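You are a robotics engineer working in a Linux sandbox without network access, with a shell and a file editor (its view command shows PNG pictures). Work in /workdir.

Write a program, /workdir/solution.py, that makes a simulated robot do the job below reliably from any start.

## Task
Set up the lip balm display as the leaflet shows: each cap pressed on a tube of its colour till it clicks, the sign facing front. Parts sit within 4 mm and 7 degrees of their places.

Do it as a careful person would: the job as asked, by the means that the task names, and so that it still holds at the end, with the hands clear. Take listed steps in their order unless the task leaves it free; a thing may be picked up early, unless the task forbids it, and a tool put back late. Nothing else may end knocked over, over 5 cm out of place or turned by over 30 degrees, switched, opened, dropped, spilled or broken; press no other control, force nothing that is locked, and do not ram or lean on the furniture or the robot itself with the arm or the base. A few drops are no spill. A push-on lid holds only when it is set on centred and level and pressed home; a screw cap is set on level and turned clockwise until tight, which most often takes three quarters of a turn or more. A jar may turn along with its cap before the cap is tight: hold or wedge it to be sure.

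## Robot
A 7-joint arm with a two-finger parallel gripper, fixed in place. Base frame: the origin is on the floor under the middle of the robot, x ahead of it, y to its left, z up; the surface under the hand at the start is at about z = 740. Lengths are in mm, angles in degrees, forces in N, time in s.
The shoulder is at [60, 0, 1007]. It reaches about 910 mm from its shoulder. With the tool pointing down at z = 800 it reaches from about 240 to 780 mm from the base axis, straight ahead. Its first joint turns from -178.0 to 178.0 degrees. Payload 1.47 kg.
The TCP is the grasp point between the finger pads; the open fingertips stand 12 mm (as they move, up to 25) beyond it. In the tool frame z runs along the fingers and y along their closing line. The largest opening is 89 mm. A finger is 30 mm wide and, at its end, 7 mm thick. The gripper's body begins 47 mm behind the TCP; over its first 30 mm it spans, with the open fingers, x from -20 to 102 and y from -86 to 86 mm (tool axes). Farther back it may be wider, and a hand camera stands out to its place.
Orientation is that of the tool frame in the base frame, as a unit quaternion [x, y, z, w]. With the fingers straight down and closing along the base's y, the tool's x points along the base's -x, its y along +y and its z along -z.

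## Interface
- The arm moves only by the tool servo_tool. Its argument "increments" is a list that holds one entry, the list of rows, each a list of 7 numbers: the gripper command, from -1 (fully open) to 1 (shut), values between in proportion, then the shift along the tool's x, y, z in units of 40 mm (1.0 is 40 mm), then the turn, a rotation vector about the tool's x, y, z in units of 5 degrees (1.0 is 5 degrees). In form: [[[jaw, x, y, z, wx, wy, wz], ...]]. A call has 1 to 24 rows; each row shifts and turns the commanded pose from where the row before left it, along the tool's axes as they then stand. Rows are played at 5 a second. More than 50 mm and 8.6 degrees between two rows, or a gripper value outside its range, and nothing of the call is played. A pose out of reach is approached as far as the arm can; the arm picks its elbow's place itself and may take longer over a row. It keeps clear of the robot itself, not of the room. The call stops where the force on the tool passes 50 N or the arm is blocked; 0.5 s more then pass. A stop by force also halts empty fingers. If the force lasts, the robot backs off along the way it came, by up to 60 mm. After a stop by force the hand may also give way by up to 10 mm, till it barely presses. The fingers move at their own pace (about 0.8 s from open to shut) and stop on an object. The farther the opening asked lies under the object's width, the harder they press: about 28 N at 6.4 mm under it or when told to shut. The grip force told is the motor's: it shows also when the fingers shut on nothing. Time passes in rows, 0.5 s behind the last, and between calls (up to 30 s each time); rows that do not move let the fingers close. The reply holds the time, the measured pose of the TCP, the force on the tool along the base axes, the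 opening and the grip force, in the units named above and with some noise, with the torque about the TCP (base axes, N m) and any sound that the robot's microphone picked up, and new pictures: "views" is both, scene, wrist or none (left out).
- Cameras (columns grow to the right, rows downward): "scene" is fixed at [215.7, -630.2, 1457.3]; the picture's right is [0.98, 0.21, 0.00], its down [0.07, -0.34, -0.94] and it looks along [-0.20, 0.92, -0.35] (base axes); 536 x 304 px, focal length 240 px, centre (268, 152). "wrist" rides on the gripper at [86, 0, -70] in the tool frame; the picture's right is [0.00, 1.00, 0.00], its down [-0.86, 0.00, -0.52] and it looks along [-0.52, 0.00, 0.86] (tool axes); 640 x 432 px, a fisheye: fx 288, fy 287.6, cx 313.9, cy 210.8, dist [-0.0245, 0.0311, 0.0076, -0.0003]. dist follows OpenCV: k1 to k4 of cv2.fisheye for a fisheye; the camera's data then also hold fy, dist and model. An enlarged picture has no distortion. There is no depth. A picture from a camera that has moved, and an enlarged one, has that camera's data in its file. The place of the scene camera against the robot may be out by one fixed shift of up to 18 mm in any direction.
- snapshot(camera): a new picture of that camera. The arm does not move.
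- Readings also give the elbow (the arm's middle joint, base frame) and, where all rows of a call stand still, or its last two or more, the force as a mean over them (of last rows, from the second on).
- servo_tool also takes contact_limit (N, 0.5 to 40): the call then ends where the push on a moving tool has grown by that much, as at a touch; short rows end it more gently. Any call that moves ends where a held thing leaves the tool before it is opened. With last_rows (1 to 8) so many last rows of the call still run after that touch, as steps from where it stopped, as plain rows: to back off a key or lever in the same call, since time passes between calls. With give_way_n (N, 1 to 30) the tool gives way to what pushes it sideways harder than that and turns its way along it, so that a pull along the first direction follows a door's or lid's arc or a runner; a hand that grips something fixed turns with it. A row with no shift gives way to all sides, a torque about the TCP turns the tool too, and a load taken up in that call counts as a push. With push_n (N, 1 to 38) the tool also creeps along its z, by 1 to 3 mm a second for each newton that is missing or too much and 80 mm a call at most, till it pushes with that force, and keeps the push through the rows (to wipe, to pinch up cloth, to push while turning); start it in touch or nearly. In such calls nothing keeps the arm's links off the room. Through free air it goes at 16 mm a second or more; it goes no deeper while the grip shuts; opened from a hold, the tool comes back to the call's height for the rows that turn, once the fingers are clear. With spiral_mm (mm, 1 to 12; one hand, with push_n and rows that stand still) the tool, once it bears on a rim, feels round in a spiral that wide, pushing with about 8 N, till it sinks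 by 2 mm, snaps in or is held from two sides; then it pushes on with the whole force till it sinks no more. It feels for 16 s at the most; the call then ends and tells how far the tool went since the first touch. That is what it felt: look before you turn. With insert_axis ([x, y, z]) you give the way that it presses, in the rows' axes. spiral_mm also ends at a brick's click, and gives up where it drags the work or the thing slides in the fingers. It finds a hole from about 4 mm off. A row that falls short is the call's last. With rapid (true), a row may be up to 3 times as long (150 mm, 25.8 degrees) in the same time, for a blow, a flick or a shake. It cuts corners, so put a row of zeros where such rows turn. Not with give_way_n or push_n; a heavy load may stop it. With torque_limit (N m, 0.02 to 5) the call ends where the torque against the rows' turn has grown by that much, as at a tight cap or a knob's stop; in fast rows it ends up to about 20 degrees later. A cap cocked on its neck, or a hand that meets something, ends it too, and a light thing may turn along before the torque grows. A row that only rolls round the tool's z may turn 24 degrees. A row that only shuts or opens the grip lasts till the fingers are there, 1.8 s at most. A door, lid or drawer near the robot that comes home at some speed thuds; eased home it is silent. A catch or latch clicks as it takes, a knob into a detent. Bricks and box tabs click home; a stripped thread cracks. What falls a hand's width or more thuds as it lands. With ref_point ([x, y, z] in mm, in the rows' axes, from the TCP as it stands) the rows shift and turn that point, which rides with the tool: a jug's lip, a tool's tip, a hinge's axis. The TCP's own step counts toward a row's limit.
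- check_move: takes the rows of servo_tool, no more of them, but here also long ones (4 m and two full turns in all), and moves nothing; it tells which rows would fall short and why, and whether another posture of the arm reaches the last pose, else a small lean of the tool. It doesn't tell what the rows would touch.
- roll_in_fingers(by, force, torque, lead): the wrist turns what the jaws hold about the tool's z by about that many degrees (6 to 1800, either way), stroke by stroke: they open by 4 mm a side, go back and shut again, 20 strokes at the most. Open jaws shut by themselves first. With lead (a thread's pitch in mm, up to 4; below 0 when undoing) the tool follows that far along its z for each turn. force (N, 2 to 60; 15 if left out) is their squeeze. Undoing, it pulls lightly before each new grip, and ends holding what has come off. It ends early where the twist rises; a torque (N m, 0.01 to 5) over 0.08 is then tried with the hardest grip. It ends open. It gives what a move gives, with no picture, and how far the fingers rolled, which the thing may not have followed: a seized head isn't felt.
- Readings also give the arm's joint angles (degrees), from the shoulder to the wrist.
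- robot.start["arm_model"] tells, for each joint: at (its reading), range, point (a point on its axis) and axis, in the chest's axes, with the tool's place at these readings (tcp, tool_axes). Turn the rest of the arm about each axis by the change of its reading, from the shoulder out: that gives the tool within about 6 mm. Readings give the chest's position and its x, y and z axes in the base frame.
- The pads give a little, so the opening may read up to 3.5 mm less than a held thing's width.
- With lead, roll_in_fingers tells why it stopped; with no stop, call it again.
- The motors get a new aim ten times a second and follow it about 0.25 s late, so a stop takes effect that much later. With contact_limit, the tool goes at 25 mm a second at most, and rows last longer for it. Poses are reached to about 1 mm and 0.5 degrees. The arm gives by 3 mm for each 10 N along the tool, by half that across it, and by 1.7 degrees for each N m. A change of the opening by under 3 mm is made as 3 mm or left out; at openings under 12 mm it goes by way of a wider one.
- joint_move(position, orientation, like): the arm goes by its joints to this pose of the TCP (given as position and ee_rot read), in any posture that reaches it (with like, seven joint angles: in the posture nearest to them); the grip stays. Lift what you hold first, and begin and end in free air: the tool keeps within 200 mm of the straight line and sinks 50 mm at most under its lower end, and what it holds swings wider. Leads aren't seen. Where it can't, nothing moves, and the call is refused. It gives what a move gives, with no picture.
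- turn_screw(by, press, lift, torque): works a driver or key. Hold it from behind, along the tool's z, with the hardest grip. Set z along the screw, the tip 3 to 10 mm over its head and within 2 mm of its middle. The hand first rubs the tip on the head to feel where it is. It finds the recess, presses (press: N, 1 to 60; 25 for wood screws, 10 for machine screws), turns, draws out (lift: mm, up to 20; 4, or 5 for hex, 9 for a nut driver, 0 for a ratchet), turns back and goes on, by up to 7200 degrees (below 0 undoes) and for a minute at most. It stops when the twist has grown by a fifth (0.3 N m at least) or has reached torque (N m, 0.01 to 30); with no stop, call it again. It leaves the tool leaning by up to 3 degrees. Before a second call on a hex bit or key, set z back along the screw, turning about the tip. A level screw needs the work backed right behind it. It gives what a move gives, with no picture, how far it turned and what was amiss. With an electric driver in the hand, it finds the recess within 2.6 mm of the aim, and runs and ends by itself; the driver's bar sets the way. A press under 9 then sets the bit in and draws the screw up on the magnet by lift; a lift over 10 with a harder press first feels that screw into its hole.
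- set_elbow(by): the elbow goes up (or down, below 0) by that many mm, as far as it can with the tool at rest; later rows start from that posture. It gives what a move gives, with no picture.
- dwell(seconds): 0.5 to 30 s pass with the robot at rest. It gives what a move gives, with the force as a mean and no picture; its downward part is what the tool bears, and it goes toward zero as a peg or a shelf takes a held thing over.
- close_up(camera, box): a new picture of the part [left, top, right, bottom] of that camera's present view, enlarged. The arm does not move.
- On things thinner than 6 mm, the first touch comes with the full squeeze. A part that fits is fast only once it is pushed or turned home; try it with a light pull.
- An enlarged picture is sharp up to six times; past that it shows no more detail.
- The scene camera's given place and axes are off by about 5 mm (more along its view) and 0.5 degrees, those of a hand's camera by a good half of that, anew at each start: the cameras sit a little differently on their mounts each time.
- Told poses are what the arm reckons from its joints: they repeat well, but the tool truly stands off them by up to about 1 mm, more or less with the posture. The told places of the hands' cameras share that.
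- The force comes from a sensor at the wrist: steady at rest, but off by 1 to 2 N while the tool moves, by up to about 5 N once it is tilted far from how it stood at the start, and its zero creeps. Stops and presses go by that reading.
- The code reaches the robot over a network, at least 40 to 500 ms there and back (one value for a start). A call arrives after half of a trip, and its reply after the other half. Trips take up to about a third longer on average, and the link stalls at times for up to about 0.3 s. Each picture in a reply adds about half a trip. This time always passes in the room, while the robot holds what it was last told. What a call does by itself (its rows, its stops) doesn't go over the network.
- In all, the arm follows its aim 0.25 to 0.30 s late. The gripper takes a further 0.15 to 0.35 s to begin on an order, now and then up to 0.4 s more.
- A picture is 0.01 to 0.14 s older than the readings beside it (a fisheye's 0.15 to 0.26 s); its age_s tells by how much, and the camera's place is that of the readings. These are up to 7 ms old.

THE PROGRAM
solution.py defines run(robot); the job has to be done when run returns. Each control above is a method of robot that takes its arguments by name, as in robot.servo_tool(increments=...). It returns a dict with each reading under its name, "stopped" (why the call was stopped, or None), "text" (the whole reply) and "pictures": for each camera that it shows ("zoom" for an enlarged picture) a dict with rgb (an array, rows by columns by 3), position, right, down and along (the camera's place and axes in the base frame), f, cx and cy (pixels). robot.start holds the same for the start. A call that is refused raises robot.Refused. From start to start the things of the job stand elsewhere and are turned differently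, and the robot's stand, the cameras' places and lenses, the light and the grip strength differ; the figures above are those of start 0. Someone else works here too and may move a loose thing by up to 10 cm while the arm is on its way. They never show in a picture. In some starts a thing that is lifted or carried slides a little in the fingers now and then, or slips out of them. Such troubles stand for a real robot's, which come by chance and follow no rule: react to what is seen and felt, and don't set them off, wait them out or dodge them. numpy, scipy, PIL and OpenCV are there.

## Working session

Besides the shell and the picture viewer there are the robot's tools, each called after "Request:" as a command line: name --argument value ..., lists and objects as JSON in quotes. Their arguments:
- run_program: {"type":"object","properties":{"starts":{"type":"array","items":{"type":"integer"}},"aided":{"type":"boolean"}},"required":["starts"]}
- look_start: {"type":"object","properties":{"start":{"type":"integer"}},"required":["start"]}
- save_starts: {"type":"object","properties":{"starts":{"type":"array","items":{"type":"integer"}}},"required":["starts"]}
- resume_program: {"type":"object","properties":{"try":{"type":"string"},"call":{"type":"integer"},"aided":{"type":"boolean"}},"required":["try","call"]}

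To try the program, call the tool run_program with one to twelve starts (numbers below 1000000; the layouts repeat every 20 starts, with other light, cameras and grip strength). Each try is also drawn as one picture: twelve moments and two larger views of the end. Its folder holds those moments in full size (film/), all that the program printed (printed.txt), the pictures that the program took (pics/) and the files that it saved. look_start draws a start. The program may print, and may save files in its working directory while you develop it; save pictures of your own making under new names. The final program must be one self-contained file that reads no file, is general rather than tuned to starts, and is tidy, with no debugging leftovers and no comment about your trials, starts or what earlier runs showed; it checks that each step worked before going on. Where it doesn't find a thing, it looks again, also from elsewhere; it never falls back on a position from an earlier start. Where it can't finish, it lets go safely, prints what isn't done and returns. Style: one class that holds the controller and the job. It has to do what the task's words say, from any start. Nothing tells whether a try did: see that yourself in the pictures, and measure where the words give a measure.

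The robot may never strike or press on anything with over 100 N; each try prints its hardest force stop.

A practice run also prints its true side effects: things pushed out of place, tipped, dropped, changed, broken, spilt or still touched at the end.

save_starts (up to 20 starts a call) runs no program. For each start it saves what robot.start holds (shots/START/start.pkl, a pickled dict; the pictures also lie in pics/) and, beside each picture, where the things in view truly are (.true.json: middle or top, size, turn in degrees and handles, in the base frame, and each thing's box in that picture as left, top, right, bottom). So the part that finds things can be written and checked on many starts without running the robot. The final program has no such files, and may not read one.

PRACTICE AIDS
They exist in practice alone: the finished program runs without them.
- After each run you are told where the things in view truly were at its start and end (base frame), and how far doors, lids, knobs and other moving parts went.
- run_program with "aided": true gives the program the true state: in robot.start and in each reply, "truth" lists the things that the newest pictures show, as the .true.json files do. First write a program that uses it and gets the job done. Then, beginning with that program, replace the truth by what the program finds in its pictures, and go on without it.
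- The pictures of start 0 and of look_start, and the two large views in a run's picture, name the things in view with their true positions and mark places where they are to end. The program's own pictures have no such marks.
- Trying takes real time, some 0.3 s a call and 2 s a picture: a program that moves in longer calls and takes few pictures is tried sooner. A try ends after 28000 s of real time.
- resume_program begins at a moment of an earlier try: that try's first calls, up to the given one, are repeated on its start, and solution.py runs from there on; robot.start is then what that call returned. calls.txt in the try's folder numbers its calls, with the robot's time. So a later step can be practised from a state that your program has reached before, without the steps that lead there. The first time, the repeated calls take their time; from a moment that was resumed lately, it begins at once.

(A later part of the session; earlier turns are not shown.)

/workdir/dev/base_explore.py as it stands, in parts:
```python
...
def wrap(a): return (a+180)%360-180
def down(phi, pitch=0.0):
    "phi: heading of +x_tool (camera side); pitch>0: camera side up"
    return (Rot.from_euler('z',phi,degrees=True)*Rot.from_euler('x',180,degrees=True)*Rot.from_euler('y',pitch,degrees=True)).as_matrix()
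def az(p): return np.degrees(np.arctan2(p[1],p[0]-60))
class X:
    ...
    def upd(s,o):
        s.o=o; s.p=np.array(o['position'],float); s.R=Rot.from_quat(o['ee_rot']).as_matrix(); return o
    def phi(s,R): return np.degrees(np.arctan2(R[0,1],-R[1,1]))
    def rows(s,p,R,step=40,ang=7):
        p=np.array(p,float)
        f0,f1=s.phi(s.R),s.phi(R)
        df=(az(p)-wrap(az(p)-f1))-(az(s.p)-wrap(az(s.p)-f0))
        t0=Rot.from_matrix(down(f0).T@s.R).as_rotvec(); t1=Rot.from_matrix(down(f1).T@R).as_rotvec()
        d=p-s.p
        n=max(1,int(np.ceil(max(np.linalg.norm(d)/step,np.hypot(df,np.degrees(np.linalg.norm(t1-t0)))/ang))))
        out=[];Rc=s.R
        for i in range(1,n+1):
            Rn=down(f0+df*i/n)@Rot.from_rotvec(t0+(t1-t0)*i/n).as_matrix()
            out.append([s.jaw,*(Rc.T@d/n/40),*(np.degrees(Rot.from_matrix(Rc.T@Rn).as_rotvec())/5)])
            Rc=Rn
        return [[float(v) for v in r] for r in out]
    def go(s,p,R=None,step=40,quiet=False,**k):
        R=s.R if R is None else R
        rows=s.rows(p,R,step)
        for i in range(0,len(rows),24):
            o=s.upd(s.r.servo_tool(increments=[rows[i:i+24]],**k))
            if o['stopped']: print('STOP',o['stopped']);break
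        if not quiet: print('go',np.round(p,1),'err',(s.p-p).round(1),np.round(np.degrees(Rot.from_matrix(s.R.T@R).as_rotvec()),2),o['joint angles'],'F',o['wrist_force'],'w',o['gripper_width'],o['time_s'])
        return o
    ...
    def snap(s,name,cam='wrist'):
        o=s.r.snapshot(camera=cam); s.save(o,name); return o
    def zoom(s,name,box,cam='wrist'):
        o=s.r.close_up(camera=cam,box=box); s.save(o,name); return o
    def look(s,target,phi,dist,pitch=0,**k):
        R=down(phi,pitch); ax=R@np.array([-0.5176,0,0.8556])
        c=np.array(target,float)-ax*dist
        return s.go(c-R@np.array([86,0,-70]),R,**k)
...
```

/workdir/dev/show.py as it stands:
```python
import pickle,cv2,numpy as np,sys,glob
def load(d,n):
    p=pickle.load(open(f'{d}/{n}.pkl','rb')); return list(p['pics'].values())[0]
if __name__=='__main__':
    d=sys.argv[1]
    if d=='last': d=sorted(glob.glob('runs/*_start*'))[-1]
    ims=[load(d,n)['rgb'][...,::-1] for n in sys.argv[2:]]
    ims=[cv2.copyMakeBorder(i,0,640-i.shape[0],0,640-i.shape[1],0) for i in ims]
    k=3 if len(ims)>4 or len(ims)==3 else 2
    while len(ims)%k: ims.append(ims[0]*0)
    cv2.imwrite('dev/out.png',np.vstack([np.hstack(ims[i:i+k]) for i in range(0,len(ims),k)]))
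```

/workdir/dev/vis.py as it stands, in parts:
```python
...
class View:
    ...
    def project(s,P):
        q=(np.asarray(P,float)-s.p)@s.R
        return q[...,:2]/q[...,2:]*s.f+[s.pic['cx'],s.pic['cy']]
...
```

```bash
cd /workdir; grep -v '^go' runs/009_start0/printed.txt | cut -c1-300 | head -16; python3 dev/show.py last cap_on2 post_hover1 post_over0 sign_hover sign_over sign_in
```

```text
    position: [403.7, 353.0, 851.0] | wrist_force: [-0.2, -0.2, 6.4] | moment: [-0.06, -0.01, 0.01] | gripper_width: 17.1 | grip_force: 27.5 ["joints allow a turn about the tool's z of"]
    position: [404.2, 353.1, 850.9] | wrist_force: [-1.5, -1.0, 9.6] | moment: [-0.05, 0.01, 0.0] | gripper_width: 17.1 | grip_force: 28.1 ["joints allow a turn about the tool's z of"]
    position: [403.8, 353.4, 850.8] | wrist_force: [-1.1, -1.1, 11.0] | moment: [-0.05, 0.02, 0.01] | gripper_width: 16.7 | grip_force: 27.7 ["joints allow a turn about the tool's z of"]
    position: [403.9, 353.8, 850.6] | wrist_force: [-1.2, -1.6, 12.2] | moment: [-0.04, 0.04, 0.01] | gripper_width: 16.7 | grip_force: 28.0 ["joints allow a turn about the tool's z of"]
    position: [403.7, 353.7, 849.5] | wrist_force: [-2.1, -1.3, 14.0] | moment: [-0.08, 0.11, 0.02] | gripper_width: 16.7 | grip_force: 27.7 | heard: snap ["joints allow a turn about the tool's z of", 'heard']
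    position: [403.7, 354.2, 848.7] | wrist_force: [-2.6, -2.1, 15.1] | moment: [-0.09, 0.12, 0.05] | gripper_width: 16.3 | grip_force: 27.9 ["joints allow a turn about the tool's z of"]
grip 30 29.6 0.0 [-0.1, 0.0, 0.2] [402.9 353.5 849.2]
   T {'name': 'mint lip balm', 'centre': [402.0, 352.0, 803.0], 'size': [15.0, 15.0, 62.0], 'yaw': -87.0, 'tilt': 0, 'foot_top_z': [772.0, 834.0]}
   T {'name': 'balm cap', 'centre': [402.0, 352.0, 830.0], 'size': [17.0, 17.0, 18.0], 'yaw': -73.0, 'tilt': 0, 'foot_top_z': [821.0, 839.0]}
grip 0 14.1 27.8 [0.1, 0.3, 0.2] [542.5 264.4 864.9]
    position: [340.3, 246.2, 883.1] | wrist_force: [-0.1, 0.1, 0.1] | moment: [-0.03, 0.01, 0.02] | gripper_width: 14.1 | grip_force: 27.5 | stopped in row 20: the force on the tool changed by as much as was asked; the commanded po ["joints allow a turn about the tool's z of", 'stopped in row 20']
grip 30 30.0 0.1 [-0.1, 0.2, 0.0] [340.3 246.2 883.1]
   T {'name': 'sign post', 'centre': [340.0, 246.0, 824.0], 'size': [14.0, 14.0, 125.0], 'yaw': 37.0, 'tilt': 0, 'foot_top_z': [762.0, 887.0]}
grip 0 14.1 27.3 [0.1, 0.2, 0.2] [587.5 225.  864.2]
    position: [450.2, 327.2, 911.2] | wrist_force: [-0.2, 0.2, 0.4] | moment: [-0.08, 0.05, 0.02] | gripper_width: 14.1 | grip_force: 27.6 | stopped in row 6: the force on the tool changed by as much as was asked; the commanded pos ["joints allow a turn about the tool's z of", 'stopped in row 6']
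    position: [449.4, 327.3, 882.0] | wrist_force: [-0.4, 0.2, 0.5] | mean force: [-1.34, -0.41, 5.34] | moment: [-0.05, -0.02, 0.02] | gripper_width: 14.1 | grip_force: 27.4 | the tool went since the first touch: [-1.3, -0.3, -29.5] | stopped in row 5: it sank and bears again, or is held from two s
```

View /workdir/dev/out.png

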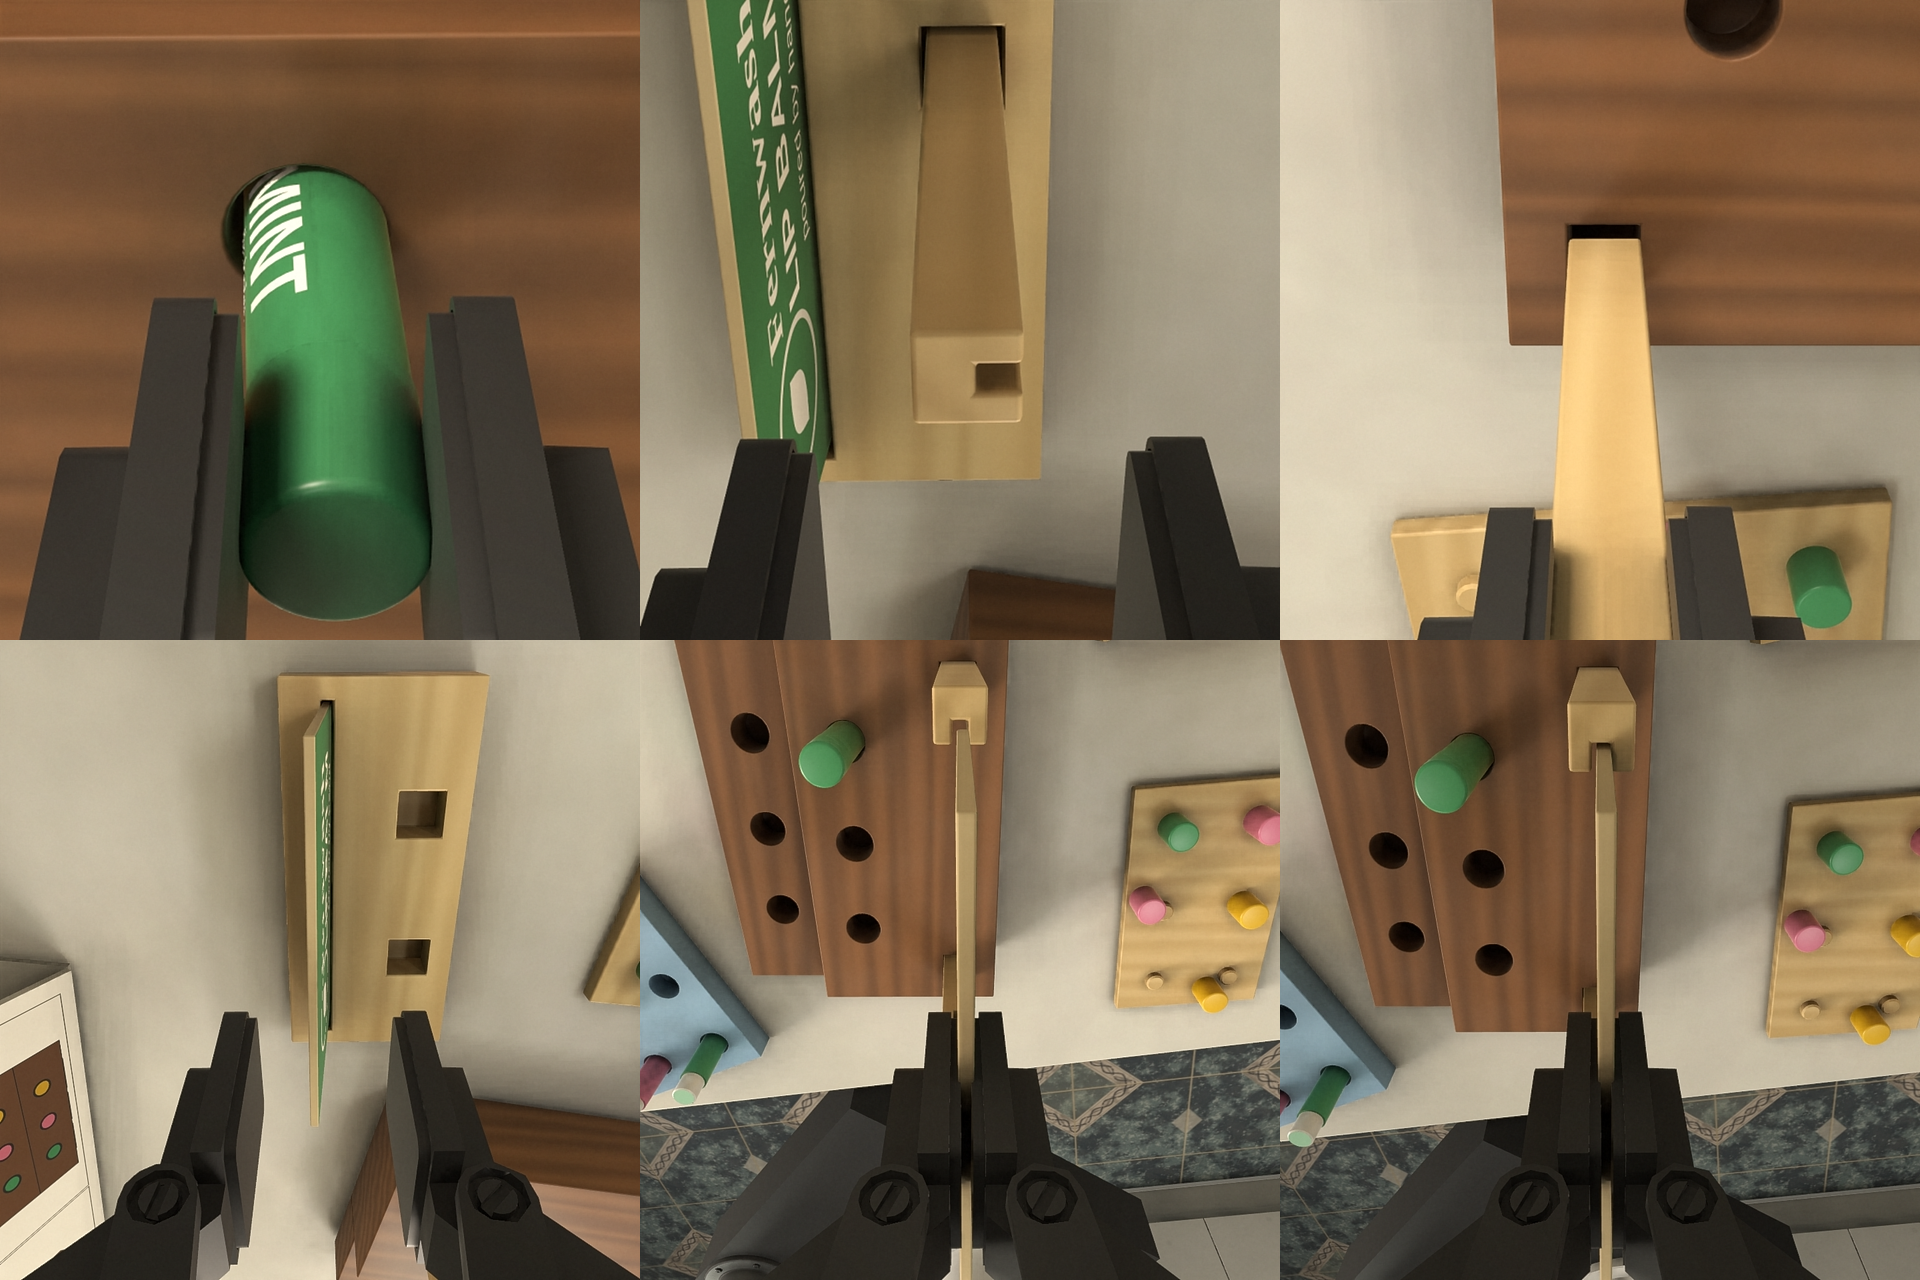

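```bash
cd /workdir; python3 - <<'E'
s=open('dev/base_explore.py').read()
s=s.replace("df=(az(p)-wrap(az(p)-f1))-(az(s.p)-wrap(az(s.p)-f0))","q=s.o['joint angles'][6] if 'joint angles' in s.o else 0; q0=q+wrap(az(s.p)-f0-q); df=(az(p)-wrap(az(p)-f1))-(az(s.p)-q0)")
s+='''
    def box(s,P,rad):
        c=s.p+s.R@[86,0,-70]; M=s.R@np.array([[0,1,0],[-.8556,0,-.5176],[-.5176,0,.8556]]).T
        q=(np.array(P,float)-c)@M; r=np.hypot(q[0],q[1]); th=np.arctan2(r,q[2]); uv=np.array([314,211])+288*th*q[:2]/r
        h=288*np.arctan(rad/np.linalg.norm(q))
        return [int(max(0,uv[0]-h)),int(max(0,uv[1]-h)),int(min(640,uv[0]+h)),int(min(432,uv[1]+h))]
    def zw(s,name,P,rad):
        try: return s.zoom(name,s.box(P,rad))
        except s.r.Refused as e: print(name,e)
'''
open('dev/base_explore.py','w').write(s)
E
cat dev/base_explore.py > solution.py; cat >> solution.py <<'E'
def run(robot):
    x=X(robot); T=list(robot.start['truth'])
    def pol(a,r,z): return np.array([60+r*np.cos(np.radians(a)),r*np.sin(np.radians(a)),z])
    def get(n): return [np.array(t['centre']) for t in T if n in t['name']]
    x.jaw=1-2*30/89
    a=az(x.p); x.go([x.p[0],x.p[1],1090],x.R,quiet=True); x.go(pol(a,380,1080),down(a),quiet=True)
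    x.upd(robot.set_elbow(by=200)); print(x.o['joint angles'])
    x.go(pol(a,330,1080),down(a,38),quiet=True); x.snap('sur0')
    S=get('stand')[0]; a=az(S)
    x.go(pol(a,330,1080),down(a,38)); T=x.snap('sur1')['truth']
    for t in T:
        if t['name'] in('leaflet','sign holder','display stand') : print(t['name'],t['centre'],t['size'],t['yaw'],t['tilt'],t['foot_top_z'])
    tubes,caps,posts,sign=get('lip balm'),get('balm cap'),get('sign post'),get('display sign')
    x.zw('z_stand',S,130)
    for n,L in(('tubes',tubes),('caps',caps),('posts',posts)):
        if L: x.zw('z_'+n,np.mean(L,0),110)
    for i,(q,d,pt) in enumerate([(-120,270,0),(-40,230,0),(40,250,25),(120,230,0)]):
        x.look(S+[0,0,20],a-q,d,pt,quiet=True); x.zw('cal%d'%i,S+[0,0,20],115)
    def hover(n,P,z,phi,rad):
        x.go([x.p[0],x.p[1],930],down(x.phi(x.R)),quiet=True); x.go([P[0],P[1],930],down(phi),quiet=True); x.go([P[0],P[1],z],down(phi),quiet=True); x.zw(n,P,rad)
    for i in(0,1,2): hover('h_tube%d'%i,tubes[i]+[0,0,20],865,az(tubes[i])+90*(i-1),55)
    for i in(0,1,2): hover('h_cap%d'%i,caps[i],830,az(caps[i])+100,55)
    x.go([x.p[0],x.p[1],930],x.R,quiet=True)
    if posts and np.hypot(posts[0][0]-60,posts[0][1])<680: hover('h_post',posts[0]+[0,0,40],930,az(posts[0])+75,60)
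E
```

```text
(no output)
```

Request:
run_program --starts '[22,24,28,33,37,46]' --aided true

```text
start 22: the program ran to its end; ended at 62 s after 48 calls; force stops 0; side effects: none; picture: runs/010_start22/film.png
truly, at the start (base frame, mm): display stand middle [520.0, 234.0, 766.0], turned -46.0 degrees; mint lip balm middle [348.0, 297.0, 776.0], turned -131.0 degrees; rose lip balm middle [286.0, 324.0, 776.0], turned -106.0 degrees; honey lip balm middle [381.0, 357.0, 776.0], turned -81.0 degrees; mint lip balm middle [301.0, 281.0, 776.0], turned -56.0 degrees; rose lip balm middle [396.0, 313.0, 776.0], turned -31.0 degrees; honey lip balm middle [333.0, 341.0, 776.0], turned -6.0 degrees; sign post middle [701.0, 168.0, 806.0], turned -60.0 degrees; sign post middle [731.0, 116.0, 806.0], turned -150.0 degrees; display sign middle [748.0, 160.0, 781.0], turned -60.0 degrees; balm cap middle [511.0, 76.0, 748.0], turned 102.0 degrees; balm cap middle [658.0, 34.0, 757.0], turned 118.0 degrees; balm cap middle [614.0, 10.0, 757.0], turned 118.0 degrees; balm cap middle [637.0, 74.0, 757.0], turned 118.0 degrees; balm cap middle [593.0, 50.0, 757.0], turned 118.0 degrees; balm cap middle [570.0, -14.0, 757.0], turned 118.0 degrees
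truly, at the end (base frame, mm): display stand middle [520.0, 234.0, 766.0], turned -46.0 degrees; mint lip balm middle [348.0, 297.0, 776.0], turned -131.0 degrees; rose lip balm middle [286.0, 324.0, 776.0], turned -106.0 degrees; honey lip balm middle [381.0, 357.0, 776.0], turned -81.0 degrees; mint lip balm middle [301.0, 281.0, 776.0], turned -56.0 degrees; rose lip balm middle [396.0, 313.0, 776.0], turned -31.0 degrees; honey lip balm middle [333.0, 341.0, 776.0], turned -6.0 degrees; sign post middle [701.0, 168.0, 806.0], turned -60.0 degrees; sign post middle [731.0, 116.0, 806.0], turned -150.0 degrees; display sign middle [748.0, 160.0, 781.0], turned -60.0 degrees; balm cap middle [511.0, 76.0, 748.0], turned 102.0 degrees; balm cap middle [658.0, 34.0, 757.0], turned 118.0 degrees; balm cap middle [637.0, 74.0, 757.0], turned 118.0 degrees; balm cap middle [593.0, 50.0, 757.0], turned 118.0 degrees; balm cap middle [570.0, -14.0, 757.0], turned 118.0 degrees; sign holder middle [730.0, 150.0, 749.0], turned -60.0 degrees
[-11.0, -20.0, -15.9, 117.4, -5.4, 81.9, 5.5]
go [ 354.1  149.6 1080. ] err [-0.9  0.5  1. ] [-0.17 -0.07  0.14] [25.5, -61.5, 1.2, 158.5, 2.2, 44.9, -1.7] F [0.1, -0.7, -1.0] w 30.4 12.0
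display stand [520.0, 234.0, 766.0] [176.0, 140.0, 52.0] -46.0 0 [740.0, 792.0]

start 24: the program ran to its end; ended at 58 s after 48 calls; force stops 0; side effects: none; picture: runs/010_start24/film.png
truly, at the start (base frame, mm): display stand middle [459.0, 263.0, 766.0], turned 52.0 degrees; mint lip balm middle [354.0, 425.0, 776.0], turned -99.0 degrees; rose lip balm middle [286.0, 415.0, 776.0], turned -74.0 degrees; honey lip balm middle [349.0, 493.0, 776.0], turned -49.0 degrees; mint lip balm middle [322.0, 386.0, 776.0], turned -24.0 degrees; rose lip balm middle [385.0, 464.0, 776.0], turned 1.0 degrees; honey lip balm middle [318.0, 454.0, 776.0], turned 26.0 degrees; sign post middle [669.0, 212.0, 806.0], turned -56.0 degrees; sign post middle [702.0, 163.0, 806.0], turned -146.0 degrees; display sign middle [716.0, 208.0, 781.0], turned -56.0 degrees; balm cap middle [492.0, 58.0, 757.0], turned 148.0 degrees; balm cap middle [584.0, 119.0, 757.0], turned 148.0 degrees; balm cap middle [557.0, 76.0, 757.0], turned 148.0 degrees; balm cap middle [536.0, 158.0, 757.0], turned 115.0 degrees; balm cap middle [509.0, 123.0, 757.0], turned 138.0 degrees; balm cap middle [531.0, 34.0, 757.0], turned 148.0 degrees
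truly, at the end (base frame, mm): display stand middle [459.0, 263.0, 766.0], turned 52.0 degrees; sign post middle [669.0, 212.0, 806.0], turned -56.0 degrees; sign post middle [702.0, 163.0, 806.0], turned -146.0 degrees; display sign middle [716.0, 208.0, 781.0], turned -56.0 degrees; balm cap middle [492.0, 58.0, 757.0], turned 148.0 degrees; balm cap middle [584.0, 119.0, 757.0], turned 148.0 degrees; balm cap middle [557.0, 76.0, 757.0], turned 148.0 degrees; balm cap middle [536.0, 158.0, 757.0], turned 115.0 degrees; balm cap middle [509.0, 123.0, 757.0], turned 138.0 degrees; balm cap middle [531.0, 34.0, 757.0], turned 148.0 degrees; sign holder middle [699.0, 196.0, 749.0], turned -56.0 degrees; cap board middle [538.0, 88.0, 746.0], turned -32.0 degrees; gift soap middle [792.0, 35.0, 776.0], turned -41.0 degrees; gift soap middle [849.0, 92.0, 776.0], turned -51.0 degrees; gift soap middle [735.0, -21.0, 776.0], turned -46.0 degrees; soap sleeve middle [856.0, -28.0, 765.0], turned -46.0 degrees
[23.6, -19.7, 11.2, 117.8, 4.2, 81.4, -4.1]
go [ 335.5  181.6 1080. ] err [-0.  -0.3  0. ] [ 0.14  0.12 -0.3 ] [26.0, -61.5, 5.8, 158.3, 9.4, 45.4, -6.9] F [0.1, 0.2, -0.3] w 29.5 10.1
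display stand [459.0, 263.0, 766.0] [176.0, 140.0, 52.0] 52.0 0 [740.0, 792.0]

start 28: the program ran to its end; ended at 63 s after 48 calls; force stops 0; side effects: none; picture: runs/010_start28/film.png
truly, at the start (base frame, mm): display stand middle [420.0, 242.0, 766.0], turned -108.0 degrees; mint lip balm middle [307.0, 390.0, 776.0], turned -79.0 degrees; rose lip balm middle [247.0, 358.0, 776.0], turned -54.0 degrees; honey lip balm middle [279.0, 452.0, 776.0], turned -29.0 degrees; mint lip balm middle [290.0, 343.0, 776.0], turned -4.0 degrees; rose lip balm middle [323.0, 438.0, 776.0], turned 21.0 degrees; honey lip balm middle [263.0, 405.0, 776.0], turned 46.0 degrees; sign post middle [620.0, 205.0, 806.0], turned -46.0 degrees; sign post middle [661.0, 162.0, 806.0], turned -136.0 degrees; display sign middle [667.0, 209.0, 781.0], turned -46.0 degrees; balm cap middle [477.0, 82.0, 757.0], turned 138.0 degrees; balm cap middle [578.0, 126.0, 757.0], turned 138.0 degrees; balm cap middle [544.0, 89.0, 757.0], turned 138.0 degrees; balm cap middle [544.0, 157.0, 757.0], turned 138.0 degrees; balm cap middle [510.0, 120.0, 757.0], turned 138.0 degrees; balm cap middle [511.0, 52.0, 757.0], turned 138.0 degrees
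truly, at the end (base frame, mm): display stand middle [420.0, 242.0, 766.0], turned -108.0 degrees; mint lip balm middle [307.0, 390.0, 776.0], turned -79.0 degrees; rose lip balm middle [247.0, 358.0, 776.0], turned -54.0 degrees; honey lip balm middle [279.0, 452.0, 776.0], turned -29.0 degrees; mint lip balm middle [290.0, 343.0, 776.0], turned -4.0 degrees; rose lip balm middle [323.0, 438.0, 776.0], turned 21.0 degrees; honey lip balm middle [263.0, 405.0, 776.0], turned 46.0 degrees; sign post middle [620.0, 205.0, 806.0], turned -46.0 degrees; sign post middle [661.0, 162.0, 806.0], turned -136.0 degrees; display sign middle [667.0, 209.0, 781.0], turned -46.0 degrees; balm cap middle [477.0, 82.0, 757.0], turned 138.0 degrees; balm cap middle [578.0, 126.0, 757.0], turned 138.0 degrees; balm cap middle [544.0, 89.0, 757.0], turned 138.0 degrees; balm cap middle [544.0, 157.0, 757.0], turned 138.0 degrees; balm cap middle [510.0, 120.0, 757.0], turned 138.0 degrees; balm cap middle [511.0, 52.0, 757.0], turned 138.0 degrees
[43.9, -19.6, -12.9, 117.6, -4.4, 81.7, 4.0]
go [ 333.9  184.1 1080. ] err [-0.7 -0.3  0.8] [ 0.2  0.1 -0.3] [43.3, -61.7, -7.1, 158.1, -12.1, 45.9, 9.7] F [0.0, -0.9, -0.2] w 29.6 10.6
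display stand [420.0, 242.0, 766.0] [176.0, 140.0, 52.0] -108.0 0 [740.0, 792.0]

start 33: the program ran to its end; ended at 70 s after 48 calls; force stops 0; side effects: none; picture: runs/010_start33/film.png
truly, at the start (base frame, mm): display stand middle [491.0, -98.0, 766.0], turned 167.0 degrees; mint lip balm middle [538.0, 86.0, 776.0], turned -127.0 degrees; rose lip balm middle [474.0, 109.0, 776.0], turned -102.0 degrees; honey lip balm middle [565.0, 148.0, 776.0], turned -77.0 degrees; mint lip balm middle [492.0, 66.0, 776.0], turned -52.0 degrees; rose lip balm middle [584.0, 106.0, 776.0], turned -27.0 degrees; honey lip balm middle [520.0, 128.0, 776.0], turned -2.0 degrees; sign post middle [514.0, -269.0, 806.0], turned -81.0 degrees; sign post middle [524.0, -328.0, 806.0], turned -171.0 degrees; display sign middle [555.0, -293.0, 781.0], turned -81.0 degrees; balm cap middle [312.0, -264.0, 757.0], turned 88.0 degrees; balm cap middle [411.0, -313.0, 757.0], turned 88.0 degrees; balm cap middle [361.0, -312.0, 757.0], turned 88.0 degrees; balm cap middle [430.0, -253.0, 757.0], turned 28.0 degrees; balm cap middle [362.0, -266.0, 757.0], turned 88.0 degrees; balm cap middle [311.0, -310.0, 757.0], turned 88.0 degrees
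truly, at the end (base frame, mm): display stand middle [491.0, -98.0, 766.0], turned 167.0 degrees; mint lip balm middle [538.0, 86.0, 776.0], turned -127.0 degrees; rose lip balm middle [474.0, 109.0, 776.0], turned -102.0 degrees; mint lip balm middle [492.0, 66.0, 776.0], turned -52.0 degrees; sign post middle [514.0, -269.0, 806.0], turned -81.0 degrees; sign post middle [524.0, -328.0, 806.0], turned -171.0 degrees; display sign middle [555.0, -293.0, 781.0], turned -81.0 degrees; balm cap middle [312.0, -264.0, 757.0], turned 88.0 degrees; balm cap middle [411.0, -313.0, 757.0], turned 88.0 degrees; balm cap middle [361.0, -312.0, 757.0], turned 88.0 degrees; balm cap middle [430.0, -253.0, 757.0], turned 28.0 degrees; balm cap middle [362.0, -266.0, 757.0], turned 88.0 degrees; balm cap middle [311.0, -310.0, 757.0], turned 88.0 degrees; sign holder middle [535.0, -296.0, 749.0], turned -81.0 degrees; cap board middle [362.0, -289.0, 746.0], turned -92.0 degrees; gift soap middle [485.0, -485.0, 776.0], turned -86.0 degrees
[40.0, -20.3, -19.1, 117.3, -6.6, 82.2, 6.5]
go [ 381.8  -73.2 1080. ] err [-0.2 -0.6  0.4] [-0.16  0.44  0.14] [11.0, -63.8, -17.4, 156.7, -28.8, 50.5, 21.9] F [-0.1, -0.2, 0.1] w 29.9 12.3
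display stand [491.0, -98.0, 766.0] [176.0, 140.0, 52.0] 167.0 0 [740.0, 792.0]

start 37: the program ran to its end; ended at 66 s after 48 calls; force stops 0; side effects: none; picture: runs/010_start37/film.png
truly, at the start (base frame, mm): display stand middle [438.0, -84.0, 766.0], turned 108.0 degrees; mint lip balm middle [543.0, 101.0, 776.0], turned -159.0 degrees; rose lip balm middle [501.0, 155.0, 776.0], turned -134.0 degrees; honey lip balm middle [599.0, 138.0, 776.0], turned -109.0 degrees; mint lip balm middle [493.0, 109.0, 776.0], turned -84.0 degrees; rose lip balm middle [592.0, 93.0, 776.0], turned -59.0 degrees; honey lip balm middle [550.0, 146.0, 776.0], turned -34.0 degrees; sign post middle [542.0, -280.0, 806.0], turned -98.0 degrees; sign post middle [533.0, -340.0, 806.0], turned 172.0 degrees; display sign middle [574.0, -315.0, 781.0], turned -98.0 degrees; balm cap middle [313.0, -246.0, 757.0], turned 59.0 degrees; balm cap middle [407.0, -302.0, 757.0], turned 95.0 degrees; balm cap middle [358.0, -307.0, 757.0], turned 95.0 degrees; balm cap middle [395.0, -243.0, 757.0], turned 49.0 degrees; balm cap middle [353.0, -261.0, 757.0], turned 95.0 degrees; balm cap middle [308.0, -312.0, 757.0], turned 95.0 degrees
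truly, at the end (base frame, mm): display stand middle [438.0, -84.0, 766.0], turned 108.0 degrees; mint lip balm middle [543.0, 101.0, 776.0], turned -159.0 degrees; rose lip balm middle [501.0, 155.0, 776.0], turned -134.0 degrees; honey lip balm middle [599.0, 138.0, 776.0], turned -109.0 degrees; mint lip balm middle [493.0, 109.0, 776.0], turned -84.0 degrees; rose lip balm middle [592.0, 93.0, 776.0], turned -59.0 degrees; honey lip balm middle [550.0, 146.0, 776.0], turned -34.0 degrees; sign post middle [542.0, -280.0, 806.0], turned -98.0 degrees; sign post middle [533.0, -340.0, 806.0], turned 172.0 degrees; display sign middle [574.0, -315.0, 781.0], turned -98.0 degrees; balm cap middle [313.0, -246.0, 757.0], turned 59.0 degrees; balm cap middle [407.0, -302.0, 757.0], turned 95.0 degrees; balm cap middle [358.0, -307.0, 757.0], turned 95.0 degrees; balm cap middle [395.0, -243.0, 757.0], turned 49.0 degrees; balm cap middle [353.0, -261.0, 757.0], turned 95.0 degrees; balm cap middle [308.0, -312.0, 757.0], turned 95.0 degrees
[-20.7, -20.4, -20.3, 117.4, -7.0, 82.1, 6.6]
go [ 382.1  -71.6 1080. ] err [-0.   0.2  0.3] [0.05 0.07 0.04] [2.5, -62.2, -11.2, 157.7, -19.1, 47.1, 14.8] F [-1.3, -0.8, -1.3] w 30.0 11.7
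display stand [438.0, -84.0, 766.0] [176.0, 140.0, 52.0] 108.0 0 [740.0, 792.0]

start 46: the program ran to its end; ended at 71 s after 48 calls; force stops 0; side effects: none; picture: runs/010_start46/film.png
truly, at the start (base frame, mm): display stand middle [354.0, -92.0, 766.0], turned -177.0 degrees; mint lip balm middle [366.0, 87.0, 776.0], turned -142.0 degrees; rose lip balm middle [311.0, 126.0, 776.0], turned -117.0 degrees; honey lip balm middle [410.0, 139.0, 776.0], turned -92.0 degrees; mint lip balm middle [317.0, 80.0, 776.0], turned -67.0 degrees; rose lip balm middle [416.0, 94.0, 776.0], turned -42.0 degrees; honey lip balm middle [360.0, 133.0, 776.0], turned -17.0 degrees; sign post middle [485.0, -270.0, 806.0], turned -87.0 degrees; sign post middle [489.0, -330.0, 806.0], turned -177.0 degrees; display sign middle [523.0, -298.0, 781.0], turned -87.0 degrees; balm cap middle [289.0, -220.0, 757.0], turned 74.0 degrees; balm cap middle [372.0, -292.0, 757.0], turned 74.0 degrees; balm cap middle [324.0, -278.0, 757.0], turned 74.0 degrees; balm cap middle [385.0, -248.0, 757.0], turned 74.0 degrees; balm cap middle [355.0, -223.0, 757.0], turned -73.0 degrees; balm cap middle [276.0, -264.0, 757.0], turned 74.0 degrees
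truly, at the end (base frame, mm): display stand middle [354.0, -92.0, 766.0], turned -177.0 degrees; mint lip balm middle [366.0, 87.0, 776.0], turned -142.0 degrees; rose lip balm middle [311.0, 126.0, 776.0], turned -117.0 degrees; honey lip balm middle [410.0, 139.0, 776.0], turned -92.0 degrees; mint lip balm middle [317.0, 80.0, 776.0], turned -67.0 degrees; rose lip balm middle [416.0, 94.0, 776.0], turned -42.0 degrees; honey lip balm middle [360.0, 133.0, 776.0], turned -17.0 degrees; sign post middle [485.0, -270.0, 806.0], turned -87.0 degrees; sign post middle [489.0, -330.0, 806.0], turned -177.0 degrees; display sign middle [523.0, -298.0, 781.0], turned -87.0 degrees; balm cap middle [289.0, -220.0, 757.0], turned 74.0 degrees; balm cap middle [372.0, -292.0, 757.0], turned 74.0 degrees; balm cap middle [324.0, -278.0, 757.0], turned 74.0 degrees; balm cap middle [385.0, -248.0, 757.0], turned 74.0 degrees; balm cap middle [355.0, -223.0, 757.0], turned -73.0 degrees; balm cap middle [276.0, -264.0, 757.0], turned 74.0 degrees
[-47.2, -18.9, -7.1, 117.1, -2.3, 81.9, 2.1]
go [ 374.9  -98.6 1080. ] err [-0.  -0.2  0.4] [0.11 0.09 0.02] [6.0, -63.9, -16.9, 157.0, -28.8, 50.1, 22.2] F [0.2, 0.1, 0.1] w 30.4 12.4
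display stand [354.0, -92.0, 766.0] [176.0, 140.0, 52.0] -177.0 0 [740.0, 792.0]
```

```bash
cd /workdir; python3 - <<'E'
import sys; sys.path.insert(0,'dev')
from show import *
S=[22,24,28,33,37,46]
ims=[load(f'runs/010_start{s}','sur1')['rgb'][...,::-1] for s in S]
a=np.vstack([np.hstack(ims[:3]),np.hstack(ims[3:])])
r=[]
for n in ('z_caps','z_posts'):
    r.append(np.hstack([cv2.resize(load(f'runs/010_start{s}',n)['rgb'][...,::-1],(320,320),interpolation=cv2.INTER_AREA) for s in S]))
cv2.imwrite('dev/out.png',np.vstack([a]+r))
E
```

```text
(no output)
```

View /workdir/dev/out.png

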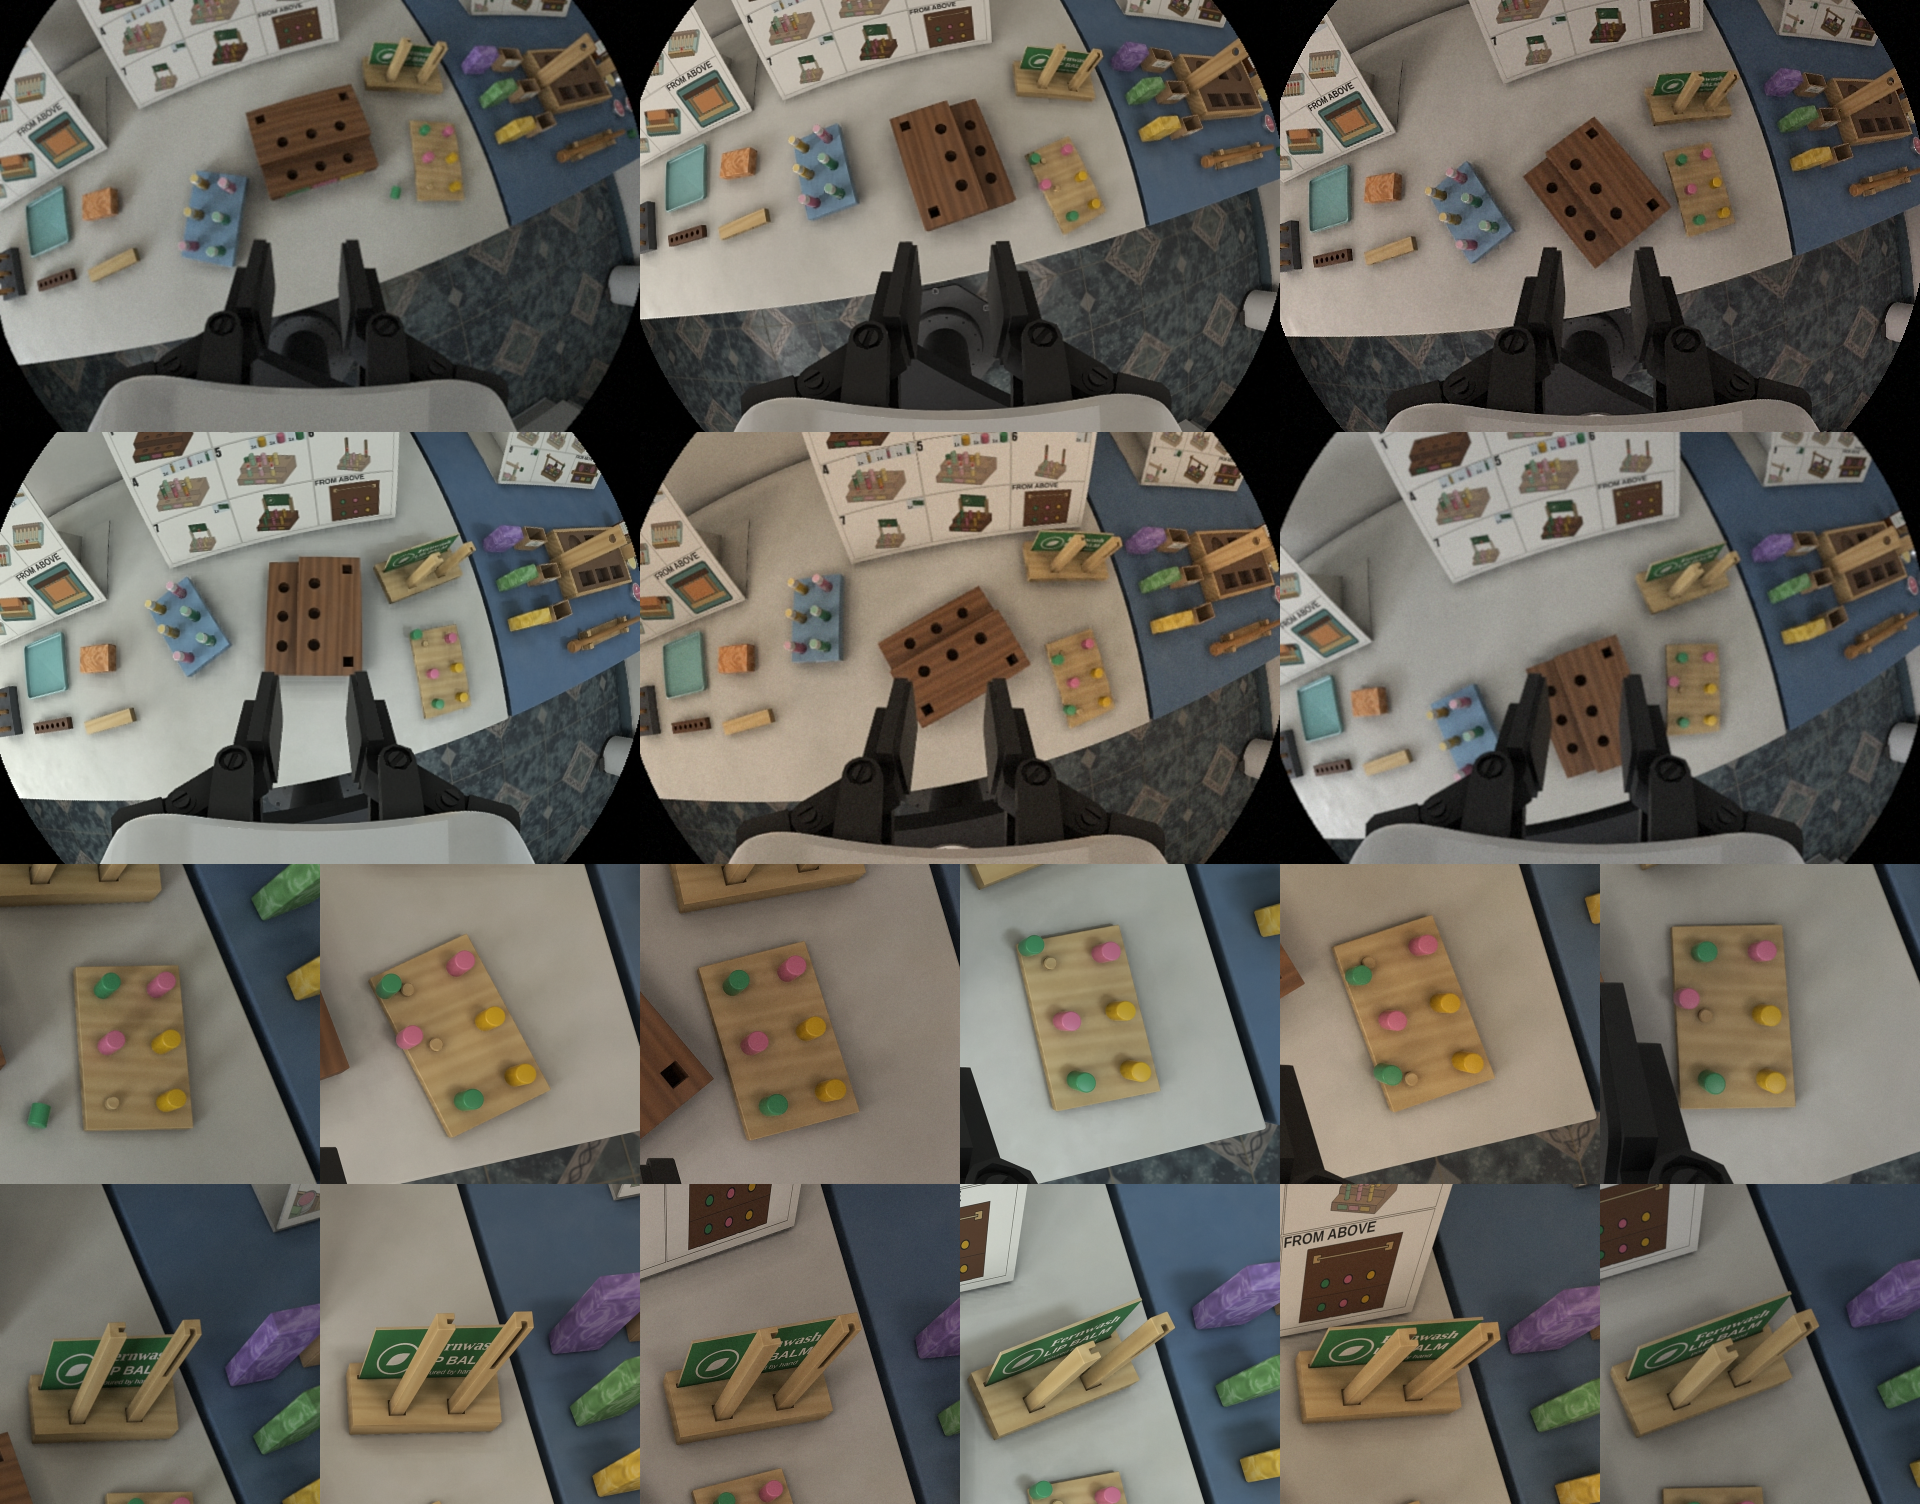

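```bash
cd /workdir; cat > dev/col.py <<'E'
import sys; sys.path.insert(0,'dev')
from vis import *
from show import load
np.set_printoptions(precision=2,suppress=True,linewidth=200)
def med(v,P,r=4):
    u,w=np.round(v.project(P)).astype(int); return np.median(v.rgb[max(0,w-r):w+r+1,max(0,u-r):u+r+1].reshape(-1,3),0)
def table(v):
    c=v.rgb[::4,::4].reshape(-1,3)+1; l=np.log(c); k=(abs(l[:,0]-l[:,1]-.07)<.16)&(abs(l[:,2]-l[:,1]+.08)<.15)&(c[:,1]>60); return np.median(c[k],0)
def hsv(c): h=cv2.cvtColor(np.float32([[c]]),cv2.COLOR_RGB2HSV)[0,0]; return '%3.0f %.2f %.2f'%tuple(h)
for s in [22,24,28,33,37,46]:
    d=f'runs/010_start{s}'; T=pickle.load(open(d+'/sur1.pkl','rb'))['truth']
    print(s,[ (table(View(load(d,n)))/table(View(load(d,n)))[1]).round(2).tolist()[::2]+[int(table(View(load(d,n)))[1])] for n in ('sur1','z_caps','z_tubes','cal1','h_cap1')])
    v=View(load(d,'z_caps')); w=table(View(load(d,'sur1')))
    C=[np.array(t['centre']) for t in T if t['name']=='balm cap']
    print('  caps',[hsv(med(v,c+[0,0,9])/w) for c in C[:3]],'side',[hsv(med(v,c+[0,0,-5],1)/w) for c in C[:3]],'board',hsv(med(v,np.mean(C,0)+[0,0,-9],8)/w))
    v=View(load(d,'z_tubes')); C=[np.array(t['centre']) for t in T if 'lip' in t['name']]
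    print('  tops',[hsv(med(v,c+[0,0,31])/w) for c in C[:3]],'side',[hsv(med(v,c+[0,0,-5],5)/w) for c in C[:3]])
    v=View(load(d,'z_stand')); C=[np.array(t['centre']) for t in T if 'stand' in t['name']]
    v2=View(load(d,'z_posts')); P=[np.array(t['centre']) for t in T if 'sign' in t['name']]
    print('  stand',hsv(med(v,C[0]+[0,0,26],40)/w),'post',[hsv(med(v2,p+[0,0,20],5)/w) for p in P])
E
python3 dev/col.py; for s in 22 24 28; do python3 -c "
import pickle;T=pickle.load(open('runs/010_start$s/sur1.pkl','rb'))['truth'];S=[t for t in T if 'stand' in t['name']][0];print(S['centre'][0],S['centre'][1],S['yaw'])" | xargs python3 dev/ba.py runs/010_start$s 2>&1 | tail -1; done; python3 dev/show.py runs/010_start24 h_tube0 h_tube1 h_cap0 h_cap2 h_post cal2
```

```text
22 [[1.0099999904632568, 0.9399999976158142, 135], [1.0099999904632568, 0.9200000166893005, 126], [1.0, 0.9599999785423279, 141], [1.0199999809265137, 0.9300000071525574, 129], [1.0199999809265137, 0.9100000262260437, 116]]
  caps ['139 0.44 0.62', '339 0.44 1.04', ' 45 0.81 1.07'] side ['146 0.51 0.75', '337 0.45 1.10', ' 47 0.81 1.14'] board  33 0.37 0.95
  tops ['155 0.25 1.02', '323 0.20 1.18', ' 48 0.39 1.19'] side ['157 0.43 0.53', '316 0.29 0.53', ' 39 0.53 0.51']
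  stand  25 0.50 0.55 post [' 38 0.38 0.99', ' 34 0.39 0.54', '127 0.51 0.33']
24 [[1.0499999523162842, 0.9200000166893005, 144], [1.0499999523162842, 0.8999999761581421, 146], [1.0399999618530273, 0.9300000071525574, 157], [1.0499999523162842, 0.9100000262260437, 129], [1.059999942779541, 0.8999999761581421, 144]]
  caps ['144 0.48 0.83', '337 0.43 1.14', ' 46 0.79 1.20'] side ['145 0.46 0.97', '341 0.44 1.01', ' 45 0.81 1.12'] board  37 0.38 1.01
  tops ['155 0.21 1.08', '326 0.19 1.21', ' 60 0.19 1.12'] side ['157 0.49 0.46', '327 0.34 0.58', ' 43 0.58 0.58']
  stand  23 0.47 0.64 post [' 38 0.39 1.05', ' 35 0.44 0.57', ' 55 0.30 0.94']
28 [[1.0800000429153442, 0.9200000166893005, 128], [1.0800000429153442, 0.8999999761581421, 121], [1.0800000429153442, 0.9200000166893005, 145], [1.090000033378601, 0.9100000262260437, 125], [1.100000023841858, 0.8999999761581421, 100]]
  caps ['143 0.51 0.75', '339 0.44 1.08', ' 45 0.81 1.12'] side ['143 0.51 0.77', '338 0.40 1.13', ' 42 0.80 1.03'] board  34 0.41 0.87
  tops ['152 0.24 1.11', '326 0.19 1.34', ' 46 0.40 1.33'] side ['153 0.46 0.49', '330 0.37 0.65', ' 41 0.59 0.57']
  stand  25 0.49 0.58 post [' 39 0.36 1.10', ' 35 0.41 1.01', ' 38 0.39 1.09']
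33 [[0.9800000190734863, 0.9700000286102295, 165], [0.9800000190734863, 0.9599999785423279, 163], [0.9800000190734863, 0.949999988079071, 182], [0.9800000190734863, 0.9599999785423279, 165], [0.9700000286102295, 0.949999988079071, 168]]
  caps ['150 0.39 0.91', '337 0.42 1.04', ' 45 0.72 1.10'] side ['150 0.38 0.92', '338 0.40 1.13', ' 45 0.69 1.13'] board  36 0.36 0.90
  tops ['148 0.22 1.07', '337 0.20 1.27', ' 47 0.40 1.30'] side ['157 0.45 0.48', '332 0.36 0.73', ' 44 0.56 0.59']
  stand  25 0.45 0.66 post [' 39 0.38 1.20', ' 38 0.41 1.09', '117 0.24 0.58']
37 [[1.100000023841858, 0.8600000143051147, 146], [1.100000023841858, 0.8500000238418579, 141], [1.100000023841858, 0.8700000047683716, 151], [1.100000023841858, 0.8700000047683716, 149], [1.1200000047683716, 0.8500000238418579, 137]]
  caps ['144 0.44 0.83', '336 0.44 1.06', ' 45 0.76 1.11'] side ['144 0.44 0.84', '337 0.44 1.09', ' 45 0.76 1.15'] board  34 0.39 0.82
  tops ['156 0.19 1.05', '328 0.17 1.22', ' 58 0.21 1.12'] side ['152 0.46 0.47', '331 0.36 0.54', ' 40 0.59 0.56']
  stand  23 0.46 0.65 post [' 37 0.36 1.01', ' 37 0.38 1.02', ' 38 0.36 1.08']
46 [[1.0099999904632568, 0.949999988079071, 143], [1.0099999904632568, 0.9300000071525574, 138], [1.0099999904632568, 0.9599999785423279, 156], [1.0199999809265137, 0.9399999976158142, 120], [1.0199999809265137, 0.9399999976158142, 126]]
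  caps ['144 0.40 0.81', '337 0.44 1.07', ' 44 0.73 1.13'] side ['146 0.44 0.76', '338 0.44 1.10', ' 44 0.74 1.15'] board  34 0.39 0.91
  tops ['280 0.00 0.88', '203 0.02 0.88', '214 0.06 0.79'] side ['157 0.47 0.48', '327 0.37 0.52', ' 40 0.57 0.53']
  stand  23 0.43 0.76 post [' 37 0.34 1.08', ' 37 0.40 0.99', '111 0.22 0.54']
FileNotFoundError: [Errno 2] No such file or directory: 'runs/010_start22/cal4.pkl'
FileNotFoundError: [Errno 2] No such file or directory: 'runs/010_start24/cal4.pkl'
FileNotFoundError: [Errno 2] No such file or directory: 'runs/010_start28/cal4.pkl'
```

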